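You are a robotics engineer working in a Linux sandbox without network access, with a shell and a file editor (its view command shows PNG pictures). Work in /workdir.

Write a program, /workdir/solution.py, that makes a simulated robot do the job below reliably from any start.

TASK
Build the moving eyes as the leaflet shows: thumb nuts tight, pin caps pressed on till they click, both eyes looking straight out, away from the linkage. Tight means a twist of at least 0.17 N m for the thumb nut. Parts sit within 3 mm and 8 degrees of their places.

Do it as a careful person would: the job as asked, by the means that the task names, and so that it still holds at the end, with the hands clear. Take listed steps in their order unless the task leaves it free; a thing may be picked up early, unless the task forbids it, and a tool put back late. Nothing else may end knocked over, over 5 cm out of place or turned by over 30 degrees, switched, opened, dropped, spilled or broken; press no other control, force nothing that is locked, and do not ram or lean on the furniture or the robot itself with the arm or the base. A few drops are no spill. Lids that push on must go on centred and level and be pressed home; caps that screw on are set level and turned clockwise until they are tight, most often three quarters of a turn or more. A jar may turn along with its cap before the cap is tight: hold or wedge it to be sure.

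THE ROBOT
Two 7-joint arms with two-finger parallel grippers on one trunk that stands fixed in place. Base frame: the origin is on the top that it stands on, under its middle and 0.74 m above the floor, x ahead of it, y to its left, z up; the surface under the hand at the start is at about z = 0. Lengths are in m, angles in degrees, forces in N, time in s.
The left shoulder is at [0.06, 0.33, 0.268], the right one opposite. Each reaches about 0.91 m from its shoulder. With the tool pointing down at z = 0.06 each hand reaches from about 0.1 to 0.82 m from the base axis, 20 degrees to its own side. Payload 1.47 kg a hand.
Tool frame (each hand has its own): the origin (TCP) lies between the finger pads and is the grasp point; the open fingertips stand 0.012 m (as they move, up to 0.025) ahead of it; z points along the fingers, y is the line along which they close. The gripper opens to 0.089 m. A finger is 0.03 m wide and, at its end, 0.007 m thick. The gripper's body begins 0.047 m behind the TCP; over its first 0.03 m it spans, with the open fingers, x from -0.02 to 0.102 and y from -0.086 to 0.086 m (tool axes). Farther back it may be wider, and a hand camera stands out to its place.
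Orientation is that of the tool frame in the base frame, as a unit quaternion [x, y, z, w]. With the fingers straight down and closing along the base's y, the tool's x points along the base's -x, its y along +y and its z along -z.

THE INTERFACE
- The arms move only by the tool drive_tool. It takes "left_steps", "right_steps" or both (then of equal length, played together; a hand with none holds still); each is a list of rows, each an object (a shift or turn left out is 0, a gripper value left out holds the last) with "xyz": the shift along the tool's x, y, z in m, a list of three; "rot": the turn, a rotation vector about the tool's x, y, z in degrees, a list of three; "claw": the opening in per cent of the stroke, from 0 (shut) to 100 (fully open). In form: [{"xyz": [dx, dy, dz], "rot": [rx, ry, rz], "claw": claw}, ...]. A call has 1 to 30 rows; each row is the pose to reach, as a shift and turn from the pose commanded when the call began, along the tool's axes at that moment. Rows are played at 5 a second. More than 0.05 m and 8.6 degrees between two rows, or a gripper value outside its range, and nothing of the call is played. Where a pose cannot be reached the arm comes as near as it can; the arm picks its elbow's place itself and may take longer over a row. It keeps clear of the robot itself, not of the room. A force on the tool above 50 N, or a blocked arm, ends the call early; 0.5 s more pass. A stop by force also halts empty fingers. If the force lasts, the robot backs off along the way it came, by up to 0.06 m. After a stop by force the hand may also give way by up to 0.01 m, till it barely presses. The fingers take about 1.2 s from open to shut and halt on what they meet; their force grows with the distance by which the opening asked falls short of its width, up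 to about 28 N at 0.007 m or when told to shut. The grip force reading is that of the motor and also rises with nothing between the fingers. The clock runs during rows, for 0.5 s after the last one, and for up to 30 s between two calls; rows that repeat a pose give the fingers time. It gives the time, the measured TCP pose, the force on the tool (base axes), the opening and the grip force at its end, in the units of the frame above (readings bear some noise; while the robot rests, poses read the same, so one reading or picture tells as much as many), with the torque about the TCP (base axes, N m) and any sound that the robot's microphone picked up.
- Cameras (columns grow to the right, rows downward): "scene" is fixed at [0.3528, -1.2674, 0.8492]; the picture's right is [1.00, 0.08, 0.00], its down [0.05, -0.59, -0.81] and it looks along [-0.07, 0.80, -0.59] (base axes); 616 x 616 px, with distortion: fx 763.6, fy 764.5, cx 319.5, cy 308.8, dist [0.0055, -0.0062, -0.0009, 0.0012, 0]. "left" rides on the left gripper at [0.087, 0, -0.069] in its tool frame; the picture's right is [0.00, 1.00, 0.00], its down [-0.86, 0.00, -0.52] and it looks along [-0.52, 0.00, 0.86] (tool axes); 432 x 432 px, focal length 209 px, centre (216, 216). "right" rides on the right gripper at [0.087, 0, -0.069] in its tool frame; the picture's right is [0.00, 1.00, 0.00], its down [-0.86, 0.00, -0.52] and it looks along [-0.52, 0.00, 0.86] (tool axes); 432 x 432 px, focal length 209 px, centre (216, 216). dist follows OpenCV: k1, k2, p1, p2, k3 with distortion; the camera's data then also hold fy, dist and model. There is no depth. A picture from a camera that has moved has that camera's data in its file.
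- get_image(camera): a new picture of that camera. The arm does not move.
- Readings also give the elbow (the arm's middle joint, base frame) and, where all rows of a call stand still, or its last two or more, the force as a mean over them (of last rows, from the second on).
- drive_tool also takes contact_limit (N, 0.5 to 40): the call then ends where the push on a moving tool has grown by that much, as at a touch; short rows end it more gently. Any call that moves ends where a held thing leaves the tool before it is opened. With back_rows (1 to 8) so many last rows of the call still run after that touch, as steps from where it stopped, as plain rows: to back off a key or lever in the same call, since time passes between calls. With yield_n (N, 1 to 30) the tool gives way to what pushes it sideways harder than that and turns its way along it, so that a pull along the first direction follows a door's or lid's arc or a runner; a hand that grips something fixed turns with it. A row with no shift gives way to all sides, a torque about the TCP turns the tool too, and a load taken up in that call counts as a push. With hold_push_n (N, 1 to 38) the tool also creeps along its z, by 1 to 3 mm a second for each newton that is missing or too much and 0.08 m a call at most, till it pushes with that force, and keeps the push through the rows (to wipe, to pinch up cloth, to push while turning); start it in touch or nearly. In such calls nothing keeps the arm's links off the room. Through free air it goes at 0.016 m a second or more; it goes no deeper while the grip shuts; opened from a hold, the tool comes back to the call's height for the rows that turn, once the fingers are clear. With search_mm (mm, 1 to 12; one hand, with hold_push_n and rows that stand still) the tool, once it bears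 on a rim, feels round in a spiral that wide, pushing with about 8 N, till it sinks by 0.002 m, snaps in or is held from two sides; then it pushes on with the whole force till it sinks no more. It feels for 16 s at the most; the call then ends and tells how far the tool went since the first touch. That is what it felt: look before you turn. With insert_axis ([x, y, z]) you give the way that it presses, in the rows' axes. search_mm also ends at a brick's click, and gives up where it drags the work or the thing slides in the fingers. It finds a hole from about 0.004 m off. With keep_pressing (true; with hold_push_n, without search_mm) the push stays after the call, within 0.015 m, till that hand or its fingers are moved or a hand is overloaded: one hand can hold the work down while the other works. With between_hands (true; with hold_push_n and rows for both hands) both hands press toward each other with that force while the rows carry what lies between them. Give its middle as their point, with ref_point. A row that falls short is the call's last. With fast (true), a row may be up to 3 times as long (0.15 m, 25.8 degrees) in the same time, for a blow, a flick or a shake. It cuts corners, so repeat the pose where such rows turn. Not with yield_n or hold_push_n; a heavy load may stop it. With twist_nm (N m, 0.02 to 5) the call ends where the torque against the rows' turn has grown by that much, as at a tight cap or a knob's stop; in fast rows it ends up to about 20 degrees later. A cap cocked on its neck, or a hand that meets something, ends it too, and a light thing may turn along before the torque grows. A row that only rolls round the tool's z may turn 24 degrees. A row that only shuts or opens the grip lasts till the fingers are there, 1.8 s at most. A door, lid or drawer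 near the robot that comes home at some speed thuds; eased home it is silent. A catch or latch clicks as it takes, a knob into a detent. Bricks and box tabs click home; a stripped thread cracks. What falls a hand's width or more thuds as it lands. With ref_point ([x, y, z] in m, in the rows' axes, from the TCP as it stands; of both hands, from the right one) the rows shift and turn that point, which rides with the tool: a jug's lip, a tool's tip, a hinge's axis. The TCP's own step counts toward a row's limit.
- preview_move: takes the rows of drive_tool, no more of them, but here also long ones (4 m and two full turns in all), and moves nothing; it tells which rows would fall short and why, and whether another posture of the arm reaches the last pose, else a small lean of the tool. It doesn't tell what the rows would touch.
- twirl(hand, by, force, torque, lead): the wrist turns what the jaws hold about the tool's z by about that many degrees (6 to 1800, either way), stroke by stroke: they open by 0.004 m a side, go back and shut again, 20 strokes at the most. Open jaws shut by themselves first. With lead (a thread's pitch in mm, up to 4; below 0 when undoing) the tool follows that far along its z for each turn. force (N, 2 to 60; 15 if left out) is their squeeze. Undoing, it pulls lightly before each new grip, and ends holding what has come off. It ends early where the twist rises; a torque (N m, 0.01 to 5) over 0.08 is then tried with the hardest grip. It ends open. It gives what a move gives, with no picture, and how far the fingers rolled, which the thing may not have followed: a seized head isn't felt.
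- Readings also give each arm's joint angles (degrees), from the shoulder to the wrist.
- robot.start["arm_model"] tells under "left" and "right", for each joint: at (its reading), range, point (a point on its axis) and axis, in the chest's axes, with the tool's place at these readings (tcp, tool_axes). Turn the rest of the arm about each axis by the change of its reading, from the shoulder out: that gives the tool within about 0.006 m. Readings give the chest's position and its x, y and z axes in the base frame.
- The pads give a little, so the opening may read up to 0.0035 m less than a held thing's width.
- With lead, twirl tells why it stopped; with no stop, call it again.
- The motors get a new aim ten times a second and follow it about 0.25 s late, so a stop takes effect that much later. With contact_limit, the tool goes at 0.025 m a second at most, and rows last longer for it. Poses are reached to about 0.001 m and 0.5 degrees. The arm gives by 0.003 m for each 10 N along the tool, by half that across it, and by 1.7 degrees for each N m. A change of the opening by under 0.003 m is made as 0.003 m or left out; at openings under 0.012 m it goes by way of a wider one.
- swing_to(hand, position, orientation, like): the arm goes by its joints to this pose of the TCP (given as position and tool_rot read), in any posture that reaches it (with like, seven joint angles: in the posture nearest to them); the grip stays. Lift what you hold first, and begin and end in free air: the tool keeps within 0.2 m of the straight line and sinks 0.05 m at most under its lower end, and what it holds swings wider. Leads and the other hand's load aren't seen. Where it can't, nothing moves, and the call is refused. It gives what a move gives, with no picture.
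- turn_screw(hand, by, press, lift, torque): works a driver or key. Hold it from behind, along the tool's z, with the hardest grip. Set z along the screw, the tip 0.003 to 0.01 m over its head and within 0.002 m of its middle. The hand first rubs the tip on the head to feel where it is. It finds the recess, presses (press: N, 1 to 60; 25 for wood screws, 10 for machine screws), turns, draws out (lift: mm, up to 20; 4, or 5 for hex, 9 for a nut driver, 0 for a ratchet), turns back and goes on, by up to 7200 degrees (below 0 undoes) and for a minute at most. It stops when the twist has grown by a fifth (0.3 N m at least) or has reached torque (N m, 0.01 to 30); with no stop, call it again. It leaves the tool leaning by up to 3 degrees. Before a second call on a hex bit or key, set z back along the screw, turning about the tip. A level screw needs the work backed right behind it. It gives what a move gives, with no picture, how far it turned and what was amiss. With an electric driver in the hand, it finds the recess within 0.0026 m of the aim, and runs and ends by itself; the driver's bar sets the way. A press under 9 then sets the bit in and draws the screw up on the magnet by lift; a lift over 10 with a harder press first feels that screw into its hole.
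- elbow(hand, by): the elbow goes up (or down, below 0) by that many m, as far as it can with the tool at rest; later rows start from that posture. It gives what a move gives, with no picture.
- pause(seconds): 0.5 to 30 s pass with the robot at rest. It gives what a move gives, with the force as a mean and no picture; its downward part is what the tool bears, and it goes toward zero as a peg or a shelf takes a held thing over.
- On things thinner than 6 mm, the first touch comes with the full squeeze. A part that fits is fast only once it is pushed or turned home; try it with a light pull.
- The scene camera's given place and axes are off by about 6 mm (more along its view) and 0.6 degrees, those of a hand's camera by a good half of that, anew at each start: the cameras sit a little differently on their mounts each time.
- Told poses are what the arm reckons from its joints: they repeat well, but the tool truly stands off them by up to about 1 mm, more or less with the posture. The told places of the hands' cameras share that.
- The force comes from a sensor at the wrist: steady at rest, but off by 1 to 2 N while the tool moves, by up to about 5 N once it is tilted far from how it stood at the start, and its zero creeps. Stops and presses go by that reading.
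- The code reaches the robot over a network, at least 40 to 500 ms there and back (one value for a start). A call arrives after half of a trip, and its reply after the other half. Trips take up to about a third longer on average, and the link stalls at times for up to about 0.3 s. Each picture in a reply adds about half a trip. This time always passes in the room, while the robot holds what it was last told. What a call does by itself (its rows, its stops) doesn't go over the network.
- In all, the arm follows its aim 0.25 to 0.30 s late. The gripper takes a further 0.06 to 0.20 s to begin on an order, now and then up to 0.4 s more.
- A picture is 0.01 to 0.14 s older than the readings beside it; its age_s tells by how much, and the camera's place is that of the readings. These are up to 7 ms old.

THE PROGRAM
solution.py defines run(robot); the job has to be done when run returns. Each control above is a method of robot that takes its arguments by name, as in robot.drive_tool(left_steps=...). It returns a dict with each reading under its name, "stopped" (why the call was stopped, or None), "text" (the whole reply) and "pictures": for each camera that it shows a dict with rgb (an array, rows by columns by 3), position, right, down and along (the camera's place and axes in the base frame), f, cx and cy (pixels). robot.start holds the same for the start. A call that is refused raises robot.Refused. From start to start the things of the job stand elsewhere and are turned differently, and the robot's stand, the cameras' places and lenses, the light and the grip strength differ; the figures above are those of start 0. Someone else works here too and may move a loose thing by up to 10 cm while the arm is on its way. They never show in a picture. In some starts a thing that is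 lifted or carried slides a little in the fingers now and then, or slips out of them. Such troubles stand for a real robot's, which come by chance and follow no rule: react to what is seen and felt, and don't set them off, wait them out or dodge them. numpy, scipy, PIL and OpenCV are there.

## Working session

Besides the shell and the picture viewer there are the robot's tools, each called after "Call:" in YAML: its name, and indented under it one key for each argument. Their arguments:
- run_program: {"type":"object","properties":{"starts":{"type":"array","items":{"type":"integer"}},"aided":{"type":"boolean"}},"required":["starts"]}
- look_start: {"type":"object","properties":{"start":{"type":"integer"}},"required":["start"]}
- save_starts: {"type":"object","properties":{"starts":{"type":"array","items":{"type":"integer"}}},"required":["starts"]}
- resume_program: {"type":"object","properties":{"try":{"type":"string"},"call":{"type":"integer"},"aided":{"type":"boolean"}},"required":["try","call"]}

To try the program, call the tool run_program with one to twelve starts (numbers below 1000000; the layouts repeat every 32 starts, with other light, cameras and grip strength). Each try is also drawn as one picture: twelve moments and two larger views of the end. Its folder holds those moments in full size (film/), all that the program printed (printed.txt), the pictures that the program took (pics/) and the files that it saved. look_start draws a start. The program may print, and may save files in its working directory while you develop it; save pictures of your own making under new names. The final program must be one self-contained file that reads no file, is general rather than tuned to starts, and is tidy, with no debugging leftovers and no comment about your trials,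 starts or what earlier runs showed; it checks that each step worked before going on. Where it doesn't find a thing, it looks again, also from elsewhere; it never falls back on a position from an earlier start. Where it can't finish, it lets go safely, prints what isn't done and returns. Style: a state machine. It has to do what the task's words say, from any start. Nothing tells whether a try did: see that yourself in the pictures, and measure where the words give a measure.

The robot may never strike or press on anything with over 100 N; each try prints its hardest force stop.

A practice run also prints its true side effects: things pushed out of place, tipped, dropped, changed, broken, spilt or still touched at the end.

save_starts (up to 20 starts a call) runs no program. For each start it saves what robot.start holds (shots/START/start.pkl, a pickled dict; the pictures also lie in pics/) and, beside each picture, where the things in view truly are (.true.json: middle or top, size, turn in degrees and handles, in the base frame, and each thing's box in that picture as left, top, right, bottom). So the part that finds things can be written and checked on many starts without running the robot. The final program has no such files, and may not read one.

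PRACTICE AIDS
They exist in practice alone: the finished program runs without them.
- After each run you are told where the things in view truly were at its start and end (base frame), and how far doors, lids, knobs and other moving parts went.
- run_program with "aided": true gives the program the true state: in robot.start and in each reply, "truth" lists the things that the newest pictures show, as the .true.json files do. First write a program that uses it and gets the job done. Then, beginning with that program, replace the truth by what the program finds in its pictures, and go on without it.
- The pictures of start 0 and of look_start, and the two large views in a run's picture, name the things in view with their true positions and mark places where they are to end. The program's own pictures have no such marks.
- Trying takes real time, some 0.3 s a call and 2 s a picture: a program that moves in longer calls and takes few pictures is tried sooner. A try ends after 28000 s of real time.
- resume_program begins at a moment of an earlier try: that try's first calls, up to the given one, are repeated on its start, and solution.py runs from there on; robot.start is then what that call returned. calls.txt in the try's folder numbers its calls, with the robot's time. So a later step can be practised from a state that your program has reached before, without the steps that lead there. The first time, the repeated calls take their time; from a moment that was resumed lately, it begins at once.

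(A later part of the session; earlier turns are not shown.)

```bash
cd /workdir && ls && wc -l src/* && cat build.sh mk.sh pm.py
```

```text
__pycache__
build.sh
d1.py
d10.py
d11.py
d12.py
d13.py
d14.py
d15.py
d16.py
d17.py
d18.py
d19.py
d2.py
d20.py
d21.py
d22.py
d23.py
d24.py
d25.py
d26.py
d27.py
d28.py
d29.py
d3.py
d30.py
d31.py
d32.py
d33.py
d34.py
d35.py
d36.py
d37.py
d38.py
d39.py
d4.py
d40.py
d41.py
d42.py
d43.py
d44.py
d45.py
d46.py
d47.py
d48.py
d49.py
d5.py
d50.py
d51.py
d52.py
d53.py
d54.py
d55.py
d56.py
d57.py
d58.py
d59.py
d6.py
d60.py
d7.py
d8.py
d9.py
dev.py
drop.py
e1.py
e10.py
e11.py
e12.py
e2.py
e3.py
e4.py
e5.py
e6.py
e7.py
e8.py
e9.py
err.py
err_lib.py
ev.py
fake.py
ins.py
k.py
lib0.py
m1.py
m2.py
m3.py
m4.py
m5.py
mk.sh
mkexp.py
p_.py
pics
pm.py
quiet.txt
rec.py
rec_job.py
rec_plain.py
runs
shots
show.py
solution.py
src
start0
t.py
tile.py
tmp
truth.py
x1.py
xlib.py
   105 src/a_base.py
   116 src/b_arm.py
   162 src/c_shapes.py
   162 src/d_models.py
   230 src/e_vision.py
    62 src/f_room.py
   136 src/g_rig.py
   190 src/h_motion.py
    86 src/i_find.py
   150 src/j_table.py
   170 src/k_bench.py
   194 src/ka_stray.py
   294 src/l_plan.py
   119 src/la_rescue.py
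   689 src/m_job.py
  2865 total
cd /workdir; cat src/*.py > k.py
cd /workdir; cat src/*.py > k.py; cat k.py rec.py "$@" > solution.py; python3 -m py_compile solution.py
def sub(path, old, new, count=1):
    p='/workdir/src/'+path+'.py'; s=open(p).read()
    assert s.count(old)>=1, ('missing',path,old[:60])
    assert count!=1 or s.count(old)==1, ('many',path,old[:60])
    open(p,'w').write(s.replace(old,new))
def between(path, start, end, new):
    p='/workdir/src/'+path+'.py'; s=open(p).read()
    assert s.count(start)==1, ('start',path,start,s.count(start))
    a=s.index(start); b=s.index(end,a+1) if end else len(s)
    open(p,'w').write(s[:a]+new+s[b:])
```

```bash
cd /workdir && cat src/a_base.py src/b_arm.py src/g_rig.py
```

```text
"""Builds the eye mechanism of the leaflet with a two-armed robot."""
import collections
import contextlib
import dataclasses
import enum
import functools
import itertools
import math

import cv2
import numpy as np
from scipy import ndimage
from scipy.optimize import least_squares
from scipy.spatial import ConvexHull
from scipy.spatial.distance import cdist
from scipy.spatial.transform import Rotation

MM = 0.001
HANDS = ("left", "right")
UP = np.array([0.0, 0.0, 1.0])


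# ---------------------------------------------------------------- poses (4 x 4 matrices)

def unit(v):
    v = np.asarray(v, float)
    return v / max(np.linalg.norm(v), 1e-12)


def wrap(angle, period=360.0):
    """The angle in degrees, brought within half a period of zero."""
    return (angle + period / 2) % period - period / 2


def rotation(vector):
    """The matrix of a rotation vector in radians."""
    return cv2.Rodrigues(np.asarray(vector, float))[0]


def pose(position=(0, 0, 0), axes=None):
    T = np.eye(4)
    T[:3, 3] = position
    if axes is not None:
        T[:3, :3] = axes
    return T


def flat(x=0.0, y=0.0, z=0.0, yaw=0.0):
    """An upright pose, turned by yaw degrees."""
    return pose((x, y, z), rotation(UP * math.radians(yaw)))


def turned(x=0.0, y=0.0, z=0.0):
    """A pure turn by a rotation vector in degrees."""
    return pose(axes=rotation(np.radians([x, y, z])))


def inverse(T):
    return pose(-T[:3, :3].T @ T[:3, 3], T[:3, :3].T)


def carry(T, points):
    return np.asarray(points, float) @ T[:3, :3].T + T[:3, 3]


def raised(T, height):
    return flat(z=height) @ T


def backed(T, distance):
    """A tool pose drawn back along the fingers."""
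    return T @ flat(z=-distance)


def yaw_of(T):
    return math.degrees(math.atan2(T[1, 0], T[0, 0]))


def tilt_of(T):
    return math.degrees(math.acos(np.clip(T[2, 2], -1, 1)))


def difference(A, B):
    """Shift (m) and rotation vector (degrees) from A to B, in the axes of A."""
    D = inverse(A) @ B
    return D[:3, 3], Rotation.from_matrix(D[:3, :3]).as_rotvec(degrees=True)


def apart(A, B):
    """Distance (m) and angle (degrees) between two poses."""
    shift, turn = difference(A, B)
    return float(np.linalg.norm(shift)), float(np.linalg.norm(turn))


def nudge(step):
    """The pose of a small step: three shifts, then a rotation vector in radians."""
    return pose(step[:3], rotation(step[3:]))


DOWN = pose(axes=np.diag([-1.0, 1.0, -1.0]))


def downward(x, y, z, yaw=0.0):
    """A tool pose with the fingers straight down; the hand's camera looks toward yaw."""
    return flat(x, y, z, yaw) @ DOWN


# ---------------------------------------------------------------- arm kinematics

POLE = np.array([(-18, 0, 110, 22), (-34, 0, 150, 25), (-50, 0, 190, 28), (-64, 0, 240, 30), (-74, 0, 290, 30), (-80, 0, 340, 30),
                 *((-80 - 0.12 * rise, 0, 340 + rise, 28) for rise in range(50, 451, 50)), (-115, 0, 860, 70)]) * MM

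# Spheres (x, y, z, radius in mm) round the base and each link of the right arm as it stands stretched upright,
# and round the hand in the tool's frame. The left arm is its mirror image.
LINKS = (((0, 0, 0, 62), (0, 0, 70, 52), (0, 0, 135, 52)),
         ((0, 0, 200, 52), (0, -5, 268, 57)),
         ((0, 70, 268, 58), (0, 74, 325, 54), (0, 70, 380, 58), (0, 0, 380, 57)),
         ((0, 0, 450, 50), (14, 3, 510, 53), (52, 18, 561, 58)),
         ((52, -60, 561, 56), (14, -64, 603, 52), (-25, -60, 645, 56), (-25, 0, 645, 53), (-25, 0, 705, 49)),
         ((-25, 0, 762, 51), (-25, -42, 835, 46), (-25, -44, 903, 54)),
         ((-25, 12, 903, 53), (-101, 0, 903, 52)))
HAND = ((0, 0, -190, 47), (0, 0, -130, 55), (0, 42, -58, 40), (0, -42, -58, 40), (0, 0, -20, 33), (0, 0, 8, 25),
        (94, 0, -84, 27), (-45, 0, -100, 28))
TURNED_WRISTS = (155, -155)     # angles of the fifth joint at which the hand gets closer to its own base
LINK_OF_SPHERE = np.repeat(np.arange(8), [len(spheres) for spheres in (*LINKS, HAND)])


def gap_between(first, second):
    """The least gap between two sets of spheres, each given as rows of (x, y, z, radius)."""
    return float((cdist(first[:, :3], second[:, :3]) - first[:, 3:] - second[:, 3]).min())


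class Kinematics:
    """One arm's joint chain, from the model that the robot tells."""

    def __init__(self, model, chest):
        self.reading = np.array(model["at"], float)
        self.limits = np.array(model["range"], float)
        self.points = carry(chest, model["point"])
        self.axes = np.array([unit(a) for a in model["axis"]]) @ chest[:3, :3].T
        axes = Rotation.from_matrix(np.array(model["tool_axes"]).T).as_matrix()
        self.tool = chest @ pose(model["tcp"], axes)
        self.shoulder = self.points[0]
        self.sense = float(np.sign(self.axes[0][2]))
        self.twists = np.zeros((7, 4, 4))
        self.twists[:, :3, :3] = np.cross(np.eye(3), self.axes[:, None])
        self.twists[:, :3, 3] = np.cross(self.points, self.axes)
        spheres = np.vstack([*LINKS, HAND]) * MM * [1, self.sense, 1, 1]
        frames = [*np.linalg.inv(self.frames(np.zeros(7))[:7]) @ flat(*self.shoulder[:2]), self.tool]
        self.centres = np.array([frames[link] @ [*sphere[:3], 1] for link, sphere in zip(LINK_OF_SPHERE, spheres)])
        self.radii = spheres[:, 3]

    def frames(self, joints):
        """How the base and each link stand displaced from the model's posture."""
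        angles = np.radians(joints - self.reading)[:, None, None]
        turns = np.eye(4) + np.sin(angles) * self.twists + (1 - np.cos(angles)) * self.twists @ self.twists
        return np.array(list(itertools.accumulate(turns, np.matmul, initial=np.eye(4))))

    def chain(self, joints):
        """The tool's pose and each joint's point and axis at these angles."""
        frames = self.frames(joints)
        turns = frames[:7, :3, :3]
        points = (turns @ self.points[..., None])[..., 0] + frames[:7, :3, 3]
        return frames[7] @ self.tool, points, (turns @ self.axes[..., None])[..., 0]

    def polar(self, point):
        """Distance and bearing (degrees) of a point from the arm's base."""
        dx, dy = np.asarray(point)[:2] - self.shoulder[:2]
        return math.hypot(dx, dy), math.degrees(math.atan2(dy, dx))

    def bearing(self, T):
        """The angle of the first joint that faces the wrist at a tool pose."""
        return self.polar(carry(T, (0, 0, -0.25)))[1] * self.sense

    def solve(self, target, wrist=0):
        """Joint angles for a tool pose, with the elbow upright or the wrist turned over by so much; None out of reach."""
        if np.linalg.norm(carry(target, (0, 0, -0.25)) - self.shoulder) > 0.73:
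            return None
        joints = np.array([90, -15 * np.sign(wrist), -90, 135, wrist, -50, 0] if wrist else [0, 15, 0, 115, 0, 50, 0], float)
        joints[0] += self.bearing(target)
        T, _, axes = self.chain(joints)
        joints[6] = math.degrees(math.atan2(np.cross(T[:3, 0], target[:3, 0]) @ axes[6], T[:3, 0] @ target[:3, 0]))
        joints = self.track(joints, target, free=(0, 1, 2 if wrist else 4, 3, 5, 6), steps=25)
        if joints is not None:
            joints[6] = wrap(joints[6])
        return joints

    def upright(self, radius, height):
        """The posture with the fingers straight down, so far ahead of the base and so high."""
        return self.solve(flat(*self.shoulder[:2]) @ downward(radius, 0, height, 180))

    def track(self, joints, target, free=range(7), steps=8):
        """The joint angles that reach a pose by the least motion; None out of reach."""
        joints, free = np.array(joints, float), list(free)
        for _ in range(steps):
            T, points, axes = self.chain(joints)
            turn = cv2.Rodrigues(target[:3, :3] @ T[:3, :3].T)[0][:, 0]
            error = np.r_[target[:3, 3] - T[:3, 3], 0.3 * turn]
            if np.abs(error).max() < MM:
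                return joints
            J = np.hstack([np.cross(axes, T[:3, 3] - points), 0.3 * axes])[free].T
            step = np.degrees(J.T @ np.linalg.solve(J @ J.T + 1e-4 * np.eye(6), error))
            joints[free] += step * min(1.0, 25 / np.abs(step).max())
        return None

    def slack(self, joints):
        """Degrees left to a stretched elbow or to a limit of any joint but the last."""
        room = np.minimum(joints - self.limits[:, 0], self.limits[:, 1] - joints)
        return min(room[:6].min(), joints[3] - 24)

    def roll_left(self, joints):
        return self.limits[6, 1] - abs(joints[6])

    def spheres(self, joints):
        """The arm as spheres, from its base to the fingertips."""
        return np.c_[(self.frames(joints)[LINK_OF_SPHERE] @ self.centres[..., None])[:, :3, 0], self.radii]


def links(spheres, first=0, last=7):
    """Those of an arm's spheres that belong to a run of its links; the base is 0 and the hand 7."""
    return spheres[(LINK_OF_SPHERE >= first) & (LINK_OF_SPHERE <= last)]


# ---------------------------------------------------------------- the robot

STROKE = 0.089
NOMINAL_MOUNT = pose((0.0867, 0, -0.0694), np.array([[0, 1, 0], unit([-0.856, 0, -0.517]), unit([-0.517, 0, 0.856])]).T)


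class Trouble(Exception):
    """A step did not go as planned; the job takes stock and tries again."""


class Refusal(Trouble):
    """The robot has turned a call down."""


class NoWay(Trouble):
    """A hand cannot be brought to a pose."""

    def __init__(self, hand, goal):
        super().__init__(f"the {hand} hand has no way to {np.round(goal[:3, 3], 3)}")
        self.hand, self.goal = hand, goal


def other(hand):
    return HANDS[1 - HANDS.index(hand)]


def between(A, B, step=0.04, turn=8.0):
    """Evenly spaced poses from after A to B."""
    shift, vector = difference(A, B)
    count = max(1, math.ceil(np.linalg.norm(shift) / step), math.ceil(np.linalg.norm(vector) / turn))
    return [A @ nudge(np.r_[shift, np.radians(vector)] * k / count) for k in range(1, count + 1)]


class Rig:
    """The robot's controls, in terms of poses in the base frame."""

    def __init__(self, robot):
        self.robot, self.state = robot, robot.start
        chest = pose(robot.start["chest position"], np.array(robot.start["chest axes"]).T)
        self.arms = {hand: Kinematics(robot.start["arm_model"][hand], chest) for hand in HANDS}
        self.mounts = {hand: NOMINAL_MOUNT for hand in HANDS}
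        self.clicks = 0

    def tool(self, hand):
        return pose(self.state[hand + "_position"], Rotation.from_quat(self.state[hand + "_tool_rot"]).as_matrix())

    def joints(self, hand):
        return np.array(self.state[hand + "_joint angles"], float)

    def width(self, hand):
        return self.state[hand + "_grip_width"]

    def force(self, hand):
        return np.array(self.state[hand + "_ft_force"], float)

    def call(self, control, **arguments):
        try:
            self.state = getattr(self.robot, control)(**arguments)
        except self.robot.Refused as refusal:
            raise Refusal(f"{control} was refused: {refusal}") from refusal
        self.clicks += "snap" in str(self.state.get("heard"))
        return self.state

    def rows(self, hand, poses):
        """Rows for drive_tool, with turns that run on evenly past half a round."""
        tool, rows, last = self.tool(hand), [], np.zeros(3)
        for T in poses:
            shift, turn = difference(tool, T)
            last = min(turn, turn - 360 * unit(turn), key=lambda vector: np.linalg.norm(vector - last))
            rows.append({"xyz": shift.tolist(), "rot": last.tolist()})
        return rows

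    def drive(self, hand, rows, **options):
        return self.call("drive_tool", **{hand + "_steps": rows}, **options)

    def follow(self, hand, poses, rest=2):
        """Moves through free air along closely spaced poses and comes to rest at the last."""
        for first in range(0, len(poses), 19):
            part = poses[first:first + 19]
            path = [self.tool(hand), *between(self.tool(hand), part[0], 0.048, 8.4), *part[1:]]
            rows = self.rows(hand, path[1:] + part[-1:] * (rest if first + 19 >= len(poses) else 0))
            stopped = self.drive(hand, rows[:30])["stopped"] or ""
            distance, angle = apart(self.tool(hand), part[-1])
            if "left the tool" in stopped:
                raise Trouble(f"the part slipped out of the {hand} hand")
            if stopped or distance > 0.012 or angle > 4:
                if stopped:
                    reached = np.argmin([np.dot(apart(self.tool(hand), T), (1, 0.005)) for T in path])
                    self.drive(hand, self.rows(hand, between(self.tool(hand), path[max(reached - 1, 0)], 0.02)))
                raise NoWay(hand, poses[-1])

    def line(self, hand, T, step=0.04, rest=2):
        self.follow(hand, between(self.tool(hand), T, step), rest)

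    def swing(self, hand, joints):
        """Moves by the joints to a posture, in stretches so short that the robot has no cause for a detour."""
        arm, start = self.arms[hand], self.joints(hand)
        for like in np.linspace(start, joints, max(1, math.ceil(abs(joints - start)[:6].max() / 50)) + 1)[1:]:
            T = arm.chain(like)[0]
            try:
                stopped = self.call("swing_to", hand=hand, position=T[:3, 3].tolist(), like=like.tolist(),
                                    orientation=Rotation.from_matrix(T[:3, :3]).as_quat().tolist())["stopped"] or ""
            except Refusal:
                stopped = ""
                course = [arm.chain(posture)[0] for posture in np.linspace(self.joints(hand), like, 13)]
                self.follow(hand, [U for A, B in zip(course, course[1:]) for U in between(A, B)], rest=0)
            if "left the tool" in stopped:
                raise Trouble(f"the part slipped out of the {hand} hand")
            if stopped or abs(self.joints(hand) - like).max() > 30:
                raise NoWay(hand, arm.chain(joints)[0])

    def in_reach(self, hand, poses):
        """Asks the robot whether it could move along these poses from where it stands."""
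        keep = np.unique(np.linspace(0, len(poses) - 1, 30).round().astype(int))
        try:
            reply = self.robot.preview_move(**{hand + "_steps": self.rows(hand, [poses[k] for k in keep])})
        except self.robot.Refused:
            return False
        return "fall short" not in reply["text"]

    def grip(self, hand, width):
        return self.drive(hand, [{"claw": float(np.clip(100 * width / STROKE, 0, 100))}])

    def view_of(self, hand, picture):
        axes = Rotation.from_matrix(np.array([picture[name] for name in ("right", "down", "along")]).T).as_matrix()
        tool = pose(self.tool(hand)[:3, 3], axes @ NOMINAL_MOUNT[:3, :3].T)
        robot = np.vstack([POLE, self.spheres(other(hand)), links(self.spheres(hand), last=4)])
        return View(picture, hand, tool, self.mounts[hand], self.width(hand), robot)

    def look(self, hand):
        return self.view_of(hand, self.robot.get_image(camera=hand)["pictures"][hand])

    def spheres(self, hand):
        return self.arms[hand].spheres(self.joints(hand))
```

```bash
cd /workdir && cat src/h_motion.py src/f_room.py src/d_models.py
```

```text
# ---------------------------------------------------------------- free-air motion

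PARKED = np.array([95.0, -25, 0, 70, 0, 135, 90])       # folded high, with the shoulder's bulge toward the back
LAST_JOINT_ROOM = 12
VIA_HEIGHTS = (0.0, 0.1, 0.13, 0.17, 0.24, 0.33)


def gap_to(points, things):
    """The least gap between points and some (shape, pose)s, up to 5 cm."""
    gap = 0.05
    low, high = points.min(0) - gap, points.max(0) + gap
    for shape, place in things:
        corners = carry(place, shape.corners)
        if (corners.max(0) > low).all() and (corners.min(0) < high).all():
            near = points[points[:, 2] < corners[:, 2].max() + gap]
            gap = min(gap, shape.distance(carry(inverse(place), near)).min(initial=1.0))
    return gap


def hand_gap(T, width, things):
    return gap_to(carry(T, hand_points(round(width / MM))), things)


def arm_gaps(spheres, rival, room):
    """How far an arm keeps from itself and a rival set of spheres, and how far its limbs keep from the room."""
    limbs = links(spheres, 2, 6)
    return (min(gap_between(links(spheres, last=2), links(spheres, first=6)), gap_between(spheres, rival)),
            min((shape.distance(carry(inverse(place), limbs[:, :3])) - limbs[:, 3]).min() for shape, place in room))


class Passage:
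    """Judges an arm's postures on the way between two; near an end that is tight itself, it may pass as tightly."""
    MARGINS = np.array([8, 20, 30, 22, 15, 30]) * MM

    def __init__(self, mover, hand, ends):
        self.arm, self.room, self.clutter = mover.rig.arms[hand], mover.room, mover.clutter
        self.points = np.vstack([hand_points(round(mover.rig.width(hand) / MM)), mover.loads[hand]])
        self.rival = np.vstack([POLE, mover.rig.spheres(other(hand))])
        self.ends = np.array([self.arm.chain(joints)[0][:3, 3] for joints in ends])
        gaps = np.array([self.gaps(joints) for joints in ends])
        self.least = gaps - 0.3 * abs(gaps) - MM

    def gaps(self, joints):
        """What is left to the joints' limits (a millimetre for each degree), for the arm, and for the hand with its load."""
        points = carry(self.arm.chain(joints)[0], self.points)
        return np.array([min(self.arm.slack(joints), self.arm.roll_left(joints)) * MM,
                         *arm_gaps(self.arm.spheres(joints), self.rival, self.room),
                         gap_to(points, self.room), gap_to(points, self.clutter), points[:, 2].min()])

    def admits(self, joints):
        away = np.linalg.norm(self.ends - self.arm.chain(joints)[0][:3, 3], axis=1)
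        return (self.gaps(joints) >= np.minimum(self.MARGINS, (self.least + 0.03 * away[:, None]).min(0))).all()

    def along(self, joints, poses):
        """The postures from this one along some poses, as far as they are admitted."""
        course = [joints]
        for T in poses:
            joints = self.arm.track(joints, T)
            if joints is None or not self.admits(joints):
                break
            course.append(joints)
        return course

    def through(self, stations):
        """Whether the arm can swing from each of these postures to the next."""
        for a, b in zip(stations, stations[1:]):
            count = math.ceil(max(abs(b - a)[:4].sum() / 4, abs(b - a)[4:].sum() / 12))
            order = sorted(range(1, count + 1), key=lambda k: -(k & -k))
            if not all(self.admits(a + (b - a) * k / count) for k in order):
                return False
        return True

    def detour(self, start, target):
        """Postures that lead round what is in the way, found by growing branches from both ends; None if they do not meet."""
        random, trees = np.random.default_rng(0), ([[start]], [[target]])
        low, high = np.minimum(start, target) - 45, np.maximum(start, target) + 45
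        for side in (0, 1) * 250:
            aim = random.uniform(low, high)
            branch = min(trees[side], key=lambda branch: abs(branch[-1] - aim).sum())
            tip = branch[-1] + (aim - branch[-1]) * random.uniform(8, 30) / abs(aim - branch[-1]).max()
            if self.through([branch[-1], tip]):
                trees[side].append([*branch, tip])
                facing = min(trees[1 - side], key=lambda branch: abs(branch[-1] - tip).sum())
                if self.through([tip, facing[-1]]):
                    return self.shortened([*branch, tip, *facing[::-1]][::1 - 2 * side])
        return None

    def shortened(self, way):
        """The way without the postures that can be skipped."""
        skip = next((k for k in range(len(way) - 1, 1, -1) if self.through([way[0], way[k]])), 1)
        return [way[0], *self.shortened(way[skip:])] if len(way) > 2 else way


class Mover:
    """Plans and drives ways that keep a hand, its load and its arm off what stands around. The idle arm is parked."""

    def __init__(self, rig):
        self.rig = rig
        self.room = []
        self.clutter = []
        self.loads = {hand: np.zeros((0, 3)) for hand in HANDS}
        self.rivals = {hand: np.vstack([POLE, rig.arms[other(hand)].spheres(PARKED)]) for hand in HANDS}

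    def ease_from(self, hand, joints, poses):
        """How easily an arm goes from a posture through some poses: from 1 down to 0, and 0 where it cannot."""
        arm, least = self.rig.arms[hand], 1.0
        for T in poses:
            joints = None if joints is None or least <= 0 else arm.track(joints, T, steps=15)
            if joints is None:
                return 0.0
            robot, room = arm_gaps(arm.spheres(joints), self.rivals[hand], self.room)
            least = min(least, arm.slack(joints) / 20, (arm.roll_left(joints) - LAST_JOINT_ROOM) / 25,
                        (robot - 3 * MM) / 0.035, (room - 8 * MM) / 0.035)
        return max(least, 0.0)

    def posture(self, hand, *poses):
        """How easily an arm goes through some poses, and in which posture it begins."""
        arm, best = self.rig.arms[hand], (0.0, None)
        for wrist in (0, *TURNED_WRISTS * (arm.polar(poses[-1][:3, 3])[0] < 0.3)):
            worth = 0.25 if wrist else 1.0
            if best[0] < worth:
                joints = arm.solve(poses[0], wrist)
                best = max(best, (worth * self.ease_from(hand, joints, poses), joints), key=lambda option: option[0])
        return best

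    def ease(self, hand, *poses):
        return self.posture(hand, *poses)[0]

    def ways(self, arm, passage, start, target):
        """Yields the postures to swing through, from one over the start to one over the target; low and direct ways first."""
        columns = []
        for joints in (start, target):
            T = arm.chain(joints)[0]
            columns.append(passage.along(joints, [raised(T, lift) for lift in np.arange(0.02, 0.345 - T[2, 3], 0.02)]))
        for height in VIA_HEIGHTS:
            ends = [next((joints for joints in column if arm.chain(joints)[0][2, 3] > height - 0.01), column[-1]) for column in columns]
            turns = np.array([(arm.bearing(arm.chain(joints)[0]), joints[6]) for joints in ends])
            yield ends
            stations = [arm.upright(radius, height) for radius in (0.42, 0.3, 0.52) if height] + [PARKED] * (height == VIA_HEIGHTS[-1])
            for station, stops in itertools.product(stations, ([turns.mean(0)], turns[:1], turns[1:], turns)):
                yield [ends[0], *(np.r_[bearing, station[1:6], roll] for bearing, roll in stops), ends[1]]

    def swing(self, hand, target):
        """Lifts the hand as far as is needed and swings it to a posture, or over it; tells whether there is a way."""
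        arm, tool = self.rig.arms[hand], self.rig.tool(hand)
        start = self.present(hand)
        passage = Passage(self, hand, (start, target))
        way = next(filter(passage.through, self.ways(arm, passage, start, target)), None) or passage.detour(start, target)
        if way is None:
            return False
        if way[0] is not start:
            self.rig.line(hand, raised(tool, arm.chain(way[0])[0][2, 3] - tool[2, 3]), rest=0)
        for joints in way[1:]:
            self.rig.swing(hand, joints)
        return True

    def present(self, hand):
        """The arm's posture, made to agree with the told pose of its tool."""
        joints = self.rig.arms[hand].track(self.rig.joints(hand), self.rig.tool(hand))
        return self.rig.joints(hand) if joints is None else joints

    def parked(self, hand):
        return abs(self.rig.joints(hand) - PARKED).max() < 15

    def park(self, hand):
        if not self.parked(hand):
            self.swing(hand, PARKED)

    def is_near(self, hand, poses, target, ease):
        """Whether a straight move brings the arm to the first of some poses in a posture that is about as good as the target."""
        distance, angle = apart(self.rig.tool(hand), poses[0])
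        if distance > 0.15 or angle > 100:
            return False
        start, line = self.present(hand), between(self.rig.tool(hand), poses[0])
        course = Passage(self, hand, (start, target)).along(start, line)
        return len(course) > len(line) and abs(course[-1] - target)[:6].max() < 25 and self.ease_from(hand, course[-1], poses) > 0.7 * ease

    def travel(self, hand, goal, *onward):
        """Takes the hand through free air to a pose from which it can go onward."""
        ease, target = self.posture(hand, goal, *onward)
        if ease:
            self.park(other(hand))
            if self.is_near(hand, [goal, *onward], target, ease) or self.swing(hand, target):
                line = between(self.rig.tool(hand), goal)
                if self.rig.in_reach(hand, [*line, *onward]):
                    self.rig.follow(hand, line)
                    return
        raise NoWay(hand, [goal, *onward][:2][-1])


# ---------------------------------------------------------------- the room

BOARD_LEAN = 61.0


def corner_points(views):
    """Points in space at the corners of the first view's picture, by matching in the others."""
    first = views[0]
    grey = first.colour[..., 0]
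    rows, columns = np.mgrid[:grey.shape[0], :grey.shape[1]]
    far = first.eye + 0.4 * first.rays(np.dstack([columns, rows])[::4, ::4].reshape(-1, 2))
    free = first.unhidden(far).reshape(grey[::4, ::4].shape).astype(np.uint8)
    free = cv2.erode(cv2.resize(free, grey.shape[::-1], interpolation=cv2.INTER_NEAREST), np.ones((13, 13), np.uint8))
    corners = cv2.goodFeaturesToTrack(grey, 500, 0.003, 5, mask=free, blockSize=5)
    if corners is None:
        return np.zeros((0, 3))
    corners = corners[:, 0]
    patches = corners[:, None] + np.mgrid[-4:5, -4:5].reshape(2, -1).T

    def normalised(values):
        values = values - values.mean(-1, keepdims=True)
        return values / np.sqrt((values ** 2).sum(-1, keepdims=True) + 0.01)

    wanted, rays = normalised(first.sample(grey, patches)), first.rays(patches)
    depths = 1 / np.linspace(1 / 0.75, 1 / 0.11, 200)
    likeness = np.array([np.min([(wanted * normalised(view.sample(view.colour[..., 0].copy(),
                                                                   view.project(first.eye + depth * rays)))).sum(1)
                                 for view in views[1:]], axis=0) for depth in depths])
    best = likeness.argmax(0)
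    rival = np.where(np.abs(np.arange(len(depths))[:, None] - best) > 12, likeness, -1).max(0)
    good = (likeness.max(0) > 0.85) & (likeness.max(0) > rival + 0.1)
    points = first.eye + depths[best, None] * first.rays(corners)
    return points[good & (points[:, 2] > 0.025) & (points[:, 2] < 0.27)]


def leaning_plane(points, yaws, tolerance):
    """The floor frame of the plane that the leaflets lean in (y points behind them), and how many points lie in it."""
    best = None, 0
    for yaw in yaws if len(points) else ():
        behind = carry(flat(yaw=yaw), (0, 1, 0))
        feet = np.sort(points @ behind - points[:, 2] / math.tan(math.radians(BOARD_LEAN)))
        counts = np.searchsorted(feet, feet + 2 * tolerance) - np.arange(len(feet))
        first, count = counts.argmax(), counts.max()
        if count > best[1]:
            best = flat(*(behind * feet[first:first + count].mean()), yaw=yaw), count
    return best


BOARD_HEIGHT = 305
WALL_BEHIND = 185


def board_shape(start, end):
    """A leaflet from start to end (mm) along its foot, with its stand, in the floor frame."""
    run, rise = BOARD_HEIGHT * math.cos(math.radians(BOARD_LEAN)), BOARD_HEIGHT * math.sin(math.radians(BOARD_LEAN))
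    return Shape([Hull([(x, y, z) for x in (start, end) for y, z in ((-2, 0), (run, rise + 2), (run + 3, rise), (run + 3, 0))])])


def wall_shape():
    return Shape([Hull(list(itertools.product((-2000, 2000), (WALL_BEHIND, 1000), (0, 2000))))])


# ---------------------------------------------------------------- the hand and the foot of the camera pole

POLE_FOOT = (Shape([cylinder(0, 0, 47, 0, 42), box(-40, 42, -30, 30, 42, 88), box(-110, 72, -26, 26, 88, 108)]), np.eye(4))


def finger_reach(width):
    """How far the fingertips stand ahead of the TCP at an opening."""
    return float(np.interp(width, np.array([0, 15, 28, 40, 60, 75, 89]) * MM,
                           np.array([24.4, 25.2, 25.0, 24.1, 21.2, 17.5, 12.3]) * MM))


def slab(half, outline):
    """The hull of an outline in the tool's y and z, so thick to each side."""
    return Hull([(x, y, z) for x in (-half, half) for y, z in outline])


@functools.lru_cache(maxsize=None)
def finger_shape(width):
    """The fingers and their links in the tool's frame, at an opening in mm."""
    tip, inner, knee = finger_reach(width * MM) / MM, width / 2, (52 + 0.42 * width, -35 - 0.33 * width)
    parts = ((16, rectangle(inner - 0.3, inner + 7.3, tip - 41, tip + 0.5)),
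             (9, rectangle(inner, inner + 14, tip - 42, tip - 10)),
             (14.5, [(inner, tip - 39), (inner + 16, tip - 39), (inner + 16, tip - 50), (30, -52), (8, -52)]),
             (10, [(inner + 15, tip - 41), (inner + 28, tip - 54), (inner + 15, tip - 62)]),
             (8, [(inner + 28, tip - 54), knee, (52, -52 - 0.4 * width), (inner + 15, tip - 62)]))
    return Shape([slab(half, np.array(outline) * (side, 1)) for half, outline in parts for side in (1, -1)])


@functools.lru_cache(maxsize=None)
def hand_points(width):
    """Points all over the edges of the gripper, its camera and the wrist, in the tool's frame."""
    solids = [Prism(rectangle(-24, 24, -51, 51, 9), -75, -46), Prism(rectangle(-29, 29, -52, 52, 10), -90, -75),
              Prism(rectangle(-37, 37, -52, 52, 16), -160, -90), Prism(circle(0, 0, 47, 12), -295, -160),
              box(72, 115, -18, 18, -105, -60), box(30, 90, -7, 7, -135, -90), box(-58, -28, -20, 20, -125, -78)]
    return np.vstack([solid.wire(10 * MM) for solid in solids] + [solid.wire(6 * MM) for solid in finger_shape(width).solids])


# ---------------------------------------------------------------- the kit (sizes in mm)

PLATE_TOP = 9
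PIVOTS = ((-72.5, -56.5), (7.5, -56.5))
STUDS = ((85.5, 8.5), (85.5, 68.5))
CRADLE = (61.5, 38.5)
SHAFT_X, CRANK_THROW, LEVER_HALF = -24, 13, 22.5


def plate_shape():
    top, walls = PLATE_TOP, ((20, 23, 21, 56), (20, 43, 21, 24), (20, 43, 53, 56),
                             (100, 103, 21, 56), (76.5, 103, 21, 24), (76.5, 103, 53, 56))
    return Shape([box(-112.5, 112.5, -86.5, 86.5, 4, top, side=0.3, foot=0.2), box(-95.3, 30.4, -18.45, -6.6, top, 27),
                  box(-104.6, -32.9, 43.8, 79.4, top, 27, top=0.5, side=0.3, foot=0.3),
                  *(box(*wall, top, 16.3, top=0.6, side=0.3, foot=0.3) for wall in walls),
                  *(cylinder(*pivot, 3, top, 43.5, top=0.5, foot=0.3) for pivot in PIVOTS),
                  *(cylinder(*stud, 3, top, 46.5, top=0.5, foot=0.3) for stud in STUDS)])


def pin(x, z0, z1):
    return cylinder(x, 0, 2.45, z0, z1 - 0.7, foot=0.4)


def hole(x, radius, z):
    """The rim of a hole, in a top face or, at z = 0, in the foot."""
    return mark(level(circle(x, 0, radius, 16), z), UP if z else -UP)


def bar(spacing, width, radius, *extras):
    """A flat bar with a hole at each end."""
    half = (spacing + width) / 2
    return Shape([box(-half, half, -width / 2, width / 2, 0, 8, corner=2), *extras],
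                 [hole(side * spacing / 2, radius, z) for side in (1, -1) for z in (0, 8)])


def eye_ring(x, radius):
    return mark(np.insert(circle(0, 14.3, radius), 0, x, axis=1) * MM, np.array([1.0, 0, 0]), 1.5)


@dataclasses.dataclass(eq=False)
class Kind:
    """A kind of part, upright in a frame at the middle of its foot."""
    name: str
    count: int
    shape: Shape
    paint: tuple            # its two tints, and its least and most lightness, against the table's
    width: float            # between the fingers
    tips: float             # height of the fingertips over its foot
    entry: float            # how far it goes down over its pins or into its seat
    like: tuple = (0,)      # turns after which it is the same
    round: bool = False     # it can be gripped from any side
    holds: tuple = (0,)     # where along x it can be gripped
    proud: float = 0.0      # how far over its place it stops until it is screwed or pressed home

    @property
    def height(self):
        return self.shape.corners[:, 2].max()

    def middle(self):
        """About where its weight lies."""
        hulls = [ConvexHull(solid.corners) for solid in self.shape.solids]
        return np.average([(hull.min_bound + hull.max_bound) / 2 for hull in hulls], 0, [hull.volume for hull in hulls])

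    def askew(self, T, wanted):
        """By how many degrees a part at pose T is turned from a wanted pose, in so far as that shows."""
        return 0.0 if self.like is ANY_TURN else wrap(yaw_of(T) - yaw_of(wanted), 360 / len(self.like))

    @property
    def radius(self):
        return np.linalg.norm(self.shape.corners[:, :2], axis=1).max()


ANY_TURN = tuple(range(0, 360, 15))
PLATE = plate_shape()
MOTOR = Kind("gear motor", 1, Shape([
    RoundedBox((-38, -14, 0), (8, 14, 22.2), 2.5), RoundedBox((8, -13.9, 0), (37.9, 13.9, 22), 2.6),
    cylinder(SHAFT_X, 0, 9, 21, 24.2, top=0.5, side=0, foot=0),
    box(SHAFT_X - 4, SHAFT_X + 4, -2.6, 2.6, 24.2, 32.5, top=2, side=1.5, foot=1)]), (0.07, 0.26, -0.5, 0.8), 28, 9.5, 7.5, holds=(-4,))
STRAP = Kind("motor strap", 1, bar(60, 18, 3.7), (0, -0.01, -0.3, 1.5), 18, 1.8, 16, like=(0, 180))
NUT = Kind("thumb nut", 2, Shape([cylinder(0, 0, 12.45, 4.8, 13.2), cylinder(0, 0, 6, 0, 4.8, top=0, side=0.3, foot=0.3)],
                                 [hole(0, 3, 13.2), hole(0, 3, 0)]), (0.11, 0.4, -0.9, 1.2), 24.8, 4.5, 8, like=ANY_TURN, round=True, proud=5.8)
SPACER = Kind("spacer", 2, Shape([cylinder(0, 0, 9, 0, 18)], [hole(0, 3.9, 18), hole(0, 3.9, 0)]), (0.01, 0.04, -0.1, 0.9), 18, 5, 35, like=ANY_TURN, round=True)
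LEVER = Kind("eye lever", 2, Shape([box(-31.5, 31.5, -9, 9, 0, 10, corner=2.5), box(-29.5, -15.5, -7, 7, 10, 19),
                                    pin(LEVER_HALF, 10, 26)]), (-0.14, -0.28, -0.6, 0.4), 18, 1.8, 17, holds=(-8,))
CRANK = Kind("crank wheel", 1, Shape([cylinder(0, 0, 19, 0, 11.8), pin(CRANK_THROW, 11.8, 28)], [hole(0, 3.5, 0)]), (0.32, 0.4, -0.5, 0.5), 38, 1.8, 9, round=True)
TIE = Kind("tie bar", 1, bar(80, 16, 3.2, pin(0, 8, 24)), (0.38, 0.24, -0.6, 0.4), 16, 1.8, 16, like=(0, 180))
LINK = Kind("link", 1, bar(79.2, 14, 3.1), (-0.27, 0.08, -0.5, 0.4), 14, 1.8, 16, like=(0, 180), holds=(20, -20))
CAP = Kind("pin cap", 4, Shape([cylinder(0, 0, 6.95, 0, 11, top=0.5), cylinder(0, 0, 5.1, 11, 13, side=0, foot=0)], [hole(0, 2.5, 0)]),
           (0, 0, -1.5, -0.15), 14, 6, 8, like=ANY_TURN, round=True, proud=1.8)
EYE = Kind("eyeball", 2, Shape([Ball(14.3, 20)], [eye_ring(17.1, 10.9), eye_ring(19.8, 4.65), hole(0, 14, 0), mark(level(rectangle(-7.3, 7.3, -7.3, 7.3), 0), -UP, 1.5)]), (0.01, 0.05, 0.05, 0.9), 40, 6, 9, round=True)
KINDS = (MOTOR, STRAP, NUT, SPACER, LEVER, CRANK, TIE, LINK, CAP, EYE)


@dataclasses.dataclass(eq=False)
class Step:
    """A part's place: on one point, or across two, each given as (what bears it, x, y) in that thing's frame."""
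    name: str
    kind: Kind
    z: float
    points: list
    turn: float = 0.0       # against what bears it


STEPS = (
    Step("motor", MOTOR, 9, [("plate", *CRADLE)]),
    Step("strap", STRAP, 31, [("plate", *stud) for stud in STUDS]),
    Step("first nut", NUT, 39, [("plate", *STUDS[0])]),
    Step("second nut", NUT, 39, [("plate", *STUDS[1])]),
    Step("first spacer", SPACER, 9, [("plate", *PIVOTS[0])]),
    Step("second spacer", SPACER, 9, [("plate", *PIVOTS[1])]),
    Step("first lever", LEVER, 27, [("plate", PIVOTS[0][0], PIVOTS[0][1] + LEVER_HALF)], 90),
    Step("second lever", LEVER, 27, [("plate", PIVOTS[1][0], PIVOTS[1][1] + LEVER_HALF)], 90),
    Step("crank", CRANK, 33, [("motor", SHAFT_X, 0)], -90),
    Step("tie bar", TIE, 37, [("first lever", LEVER_HALF, 0), ("second lever", LEVER_HALF, 0)]),
    Step("link", LINK, 45, [("tie bar", 0, 0), ("crank", CRANK_THROW, 0)]),
    Step("first lever's cap", CAP, 45.3, [("first lever", LEVER_HALF, 0)]),
    Step("second lever's cap", CAP, 45.3, [("second lever", LEVER_HALF, 0)]),
    Step("tie bar's cap", CAP, 53.3, [("tie bar", 0, 0)]),
    Step("crank's cap", CAP, 53.3, [("crank", CRANK_THROW, 0)]),
    Step("first eye", EYE, 37, [("first lever", -LEVER_HALF, 0)], 180),
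    Step("second eye", EYE, 37, [("second lever", -LEVER_HALF, 0)], 180),
)
```

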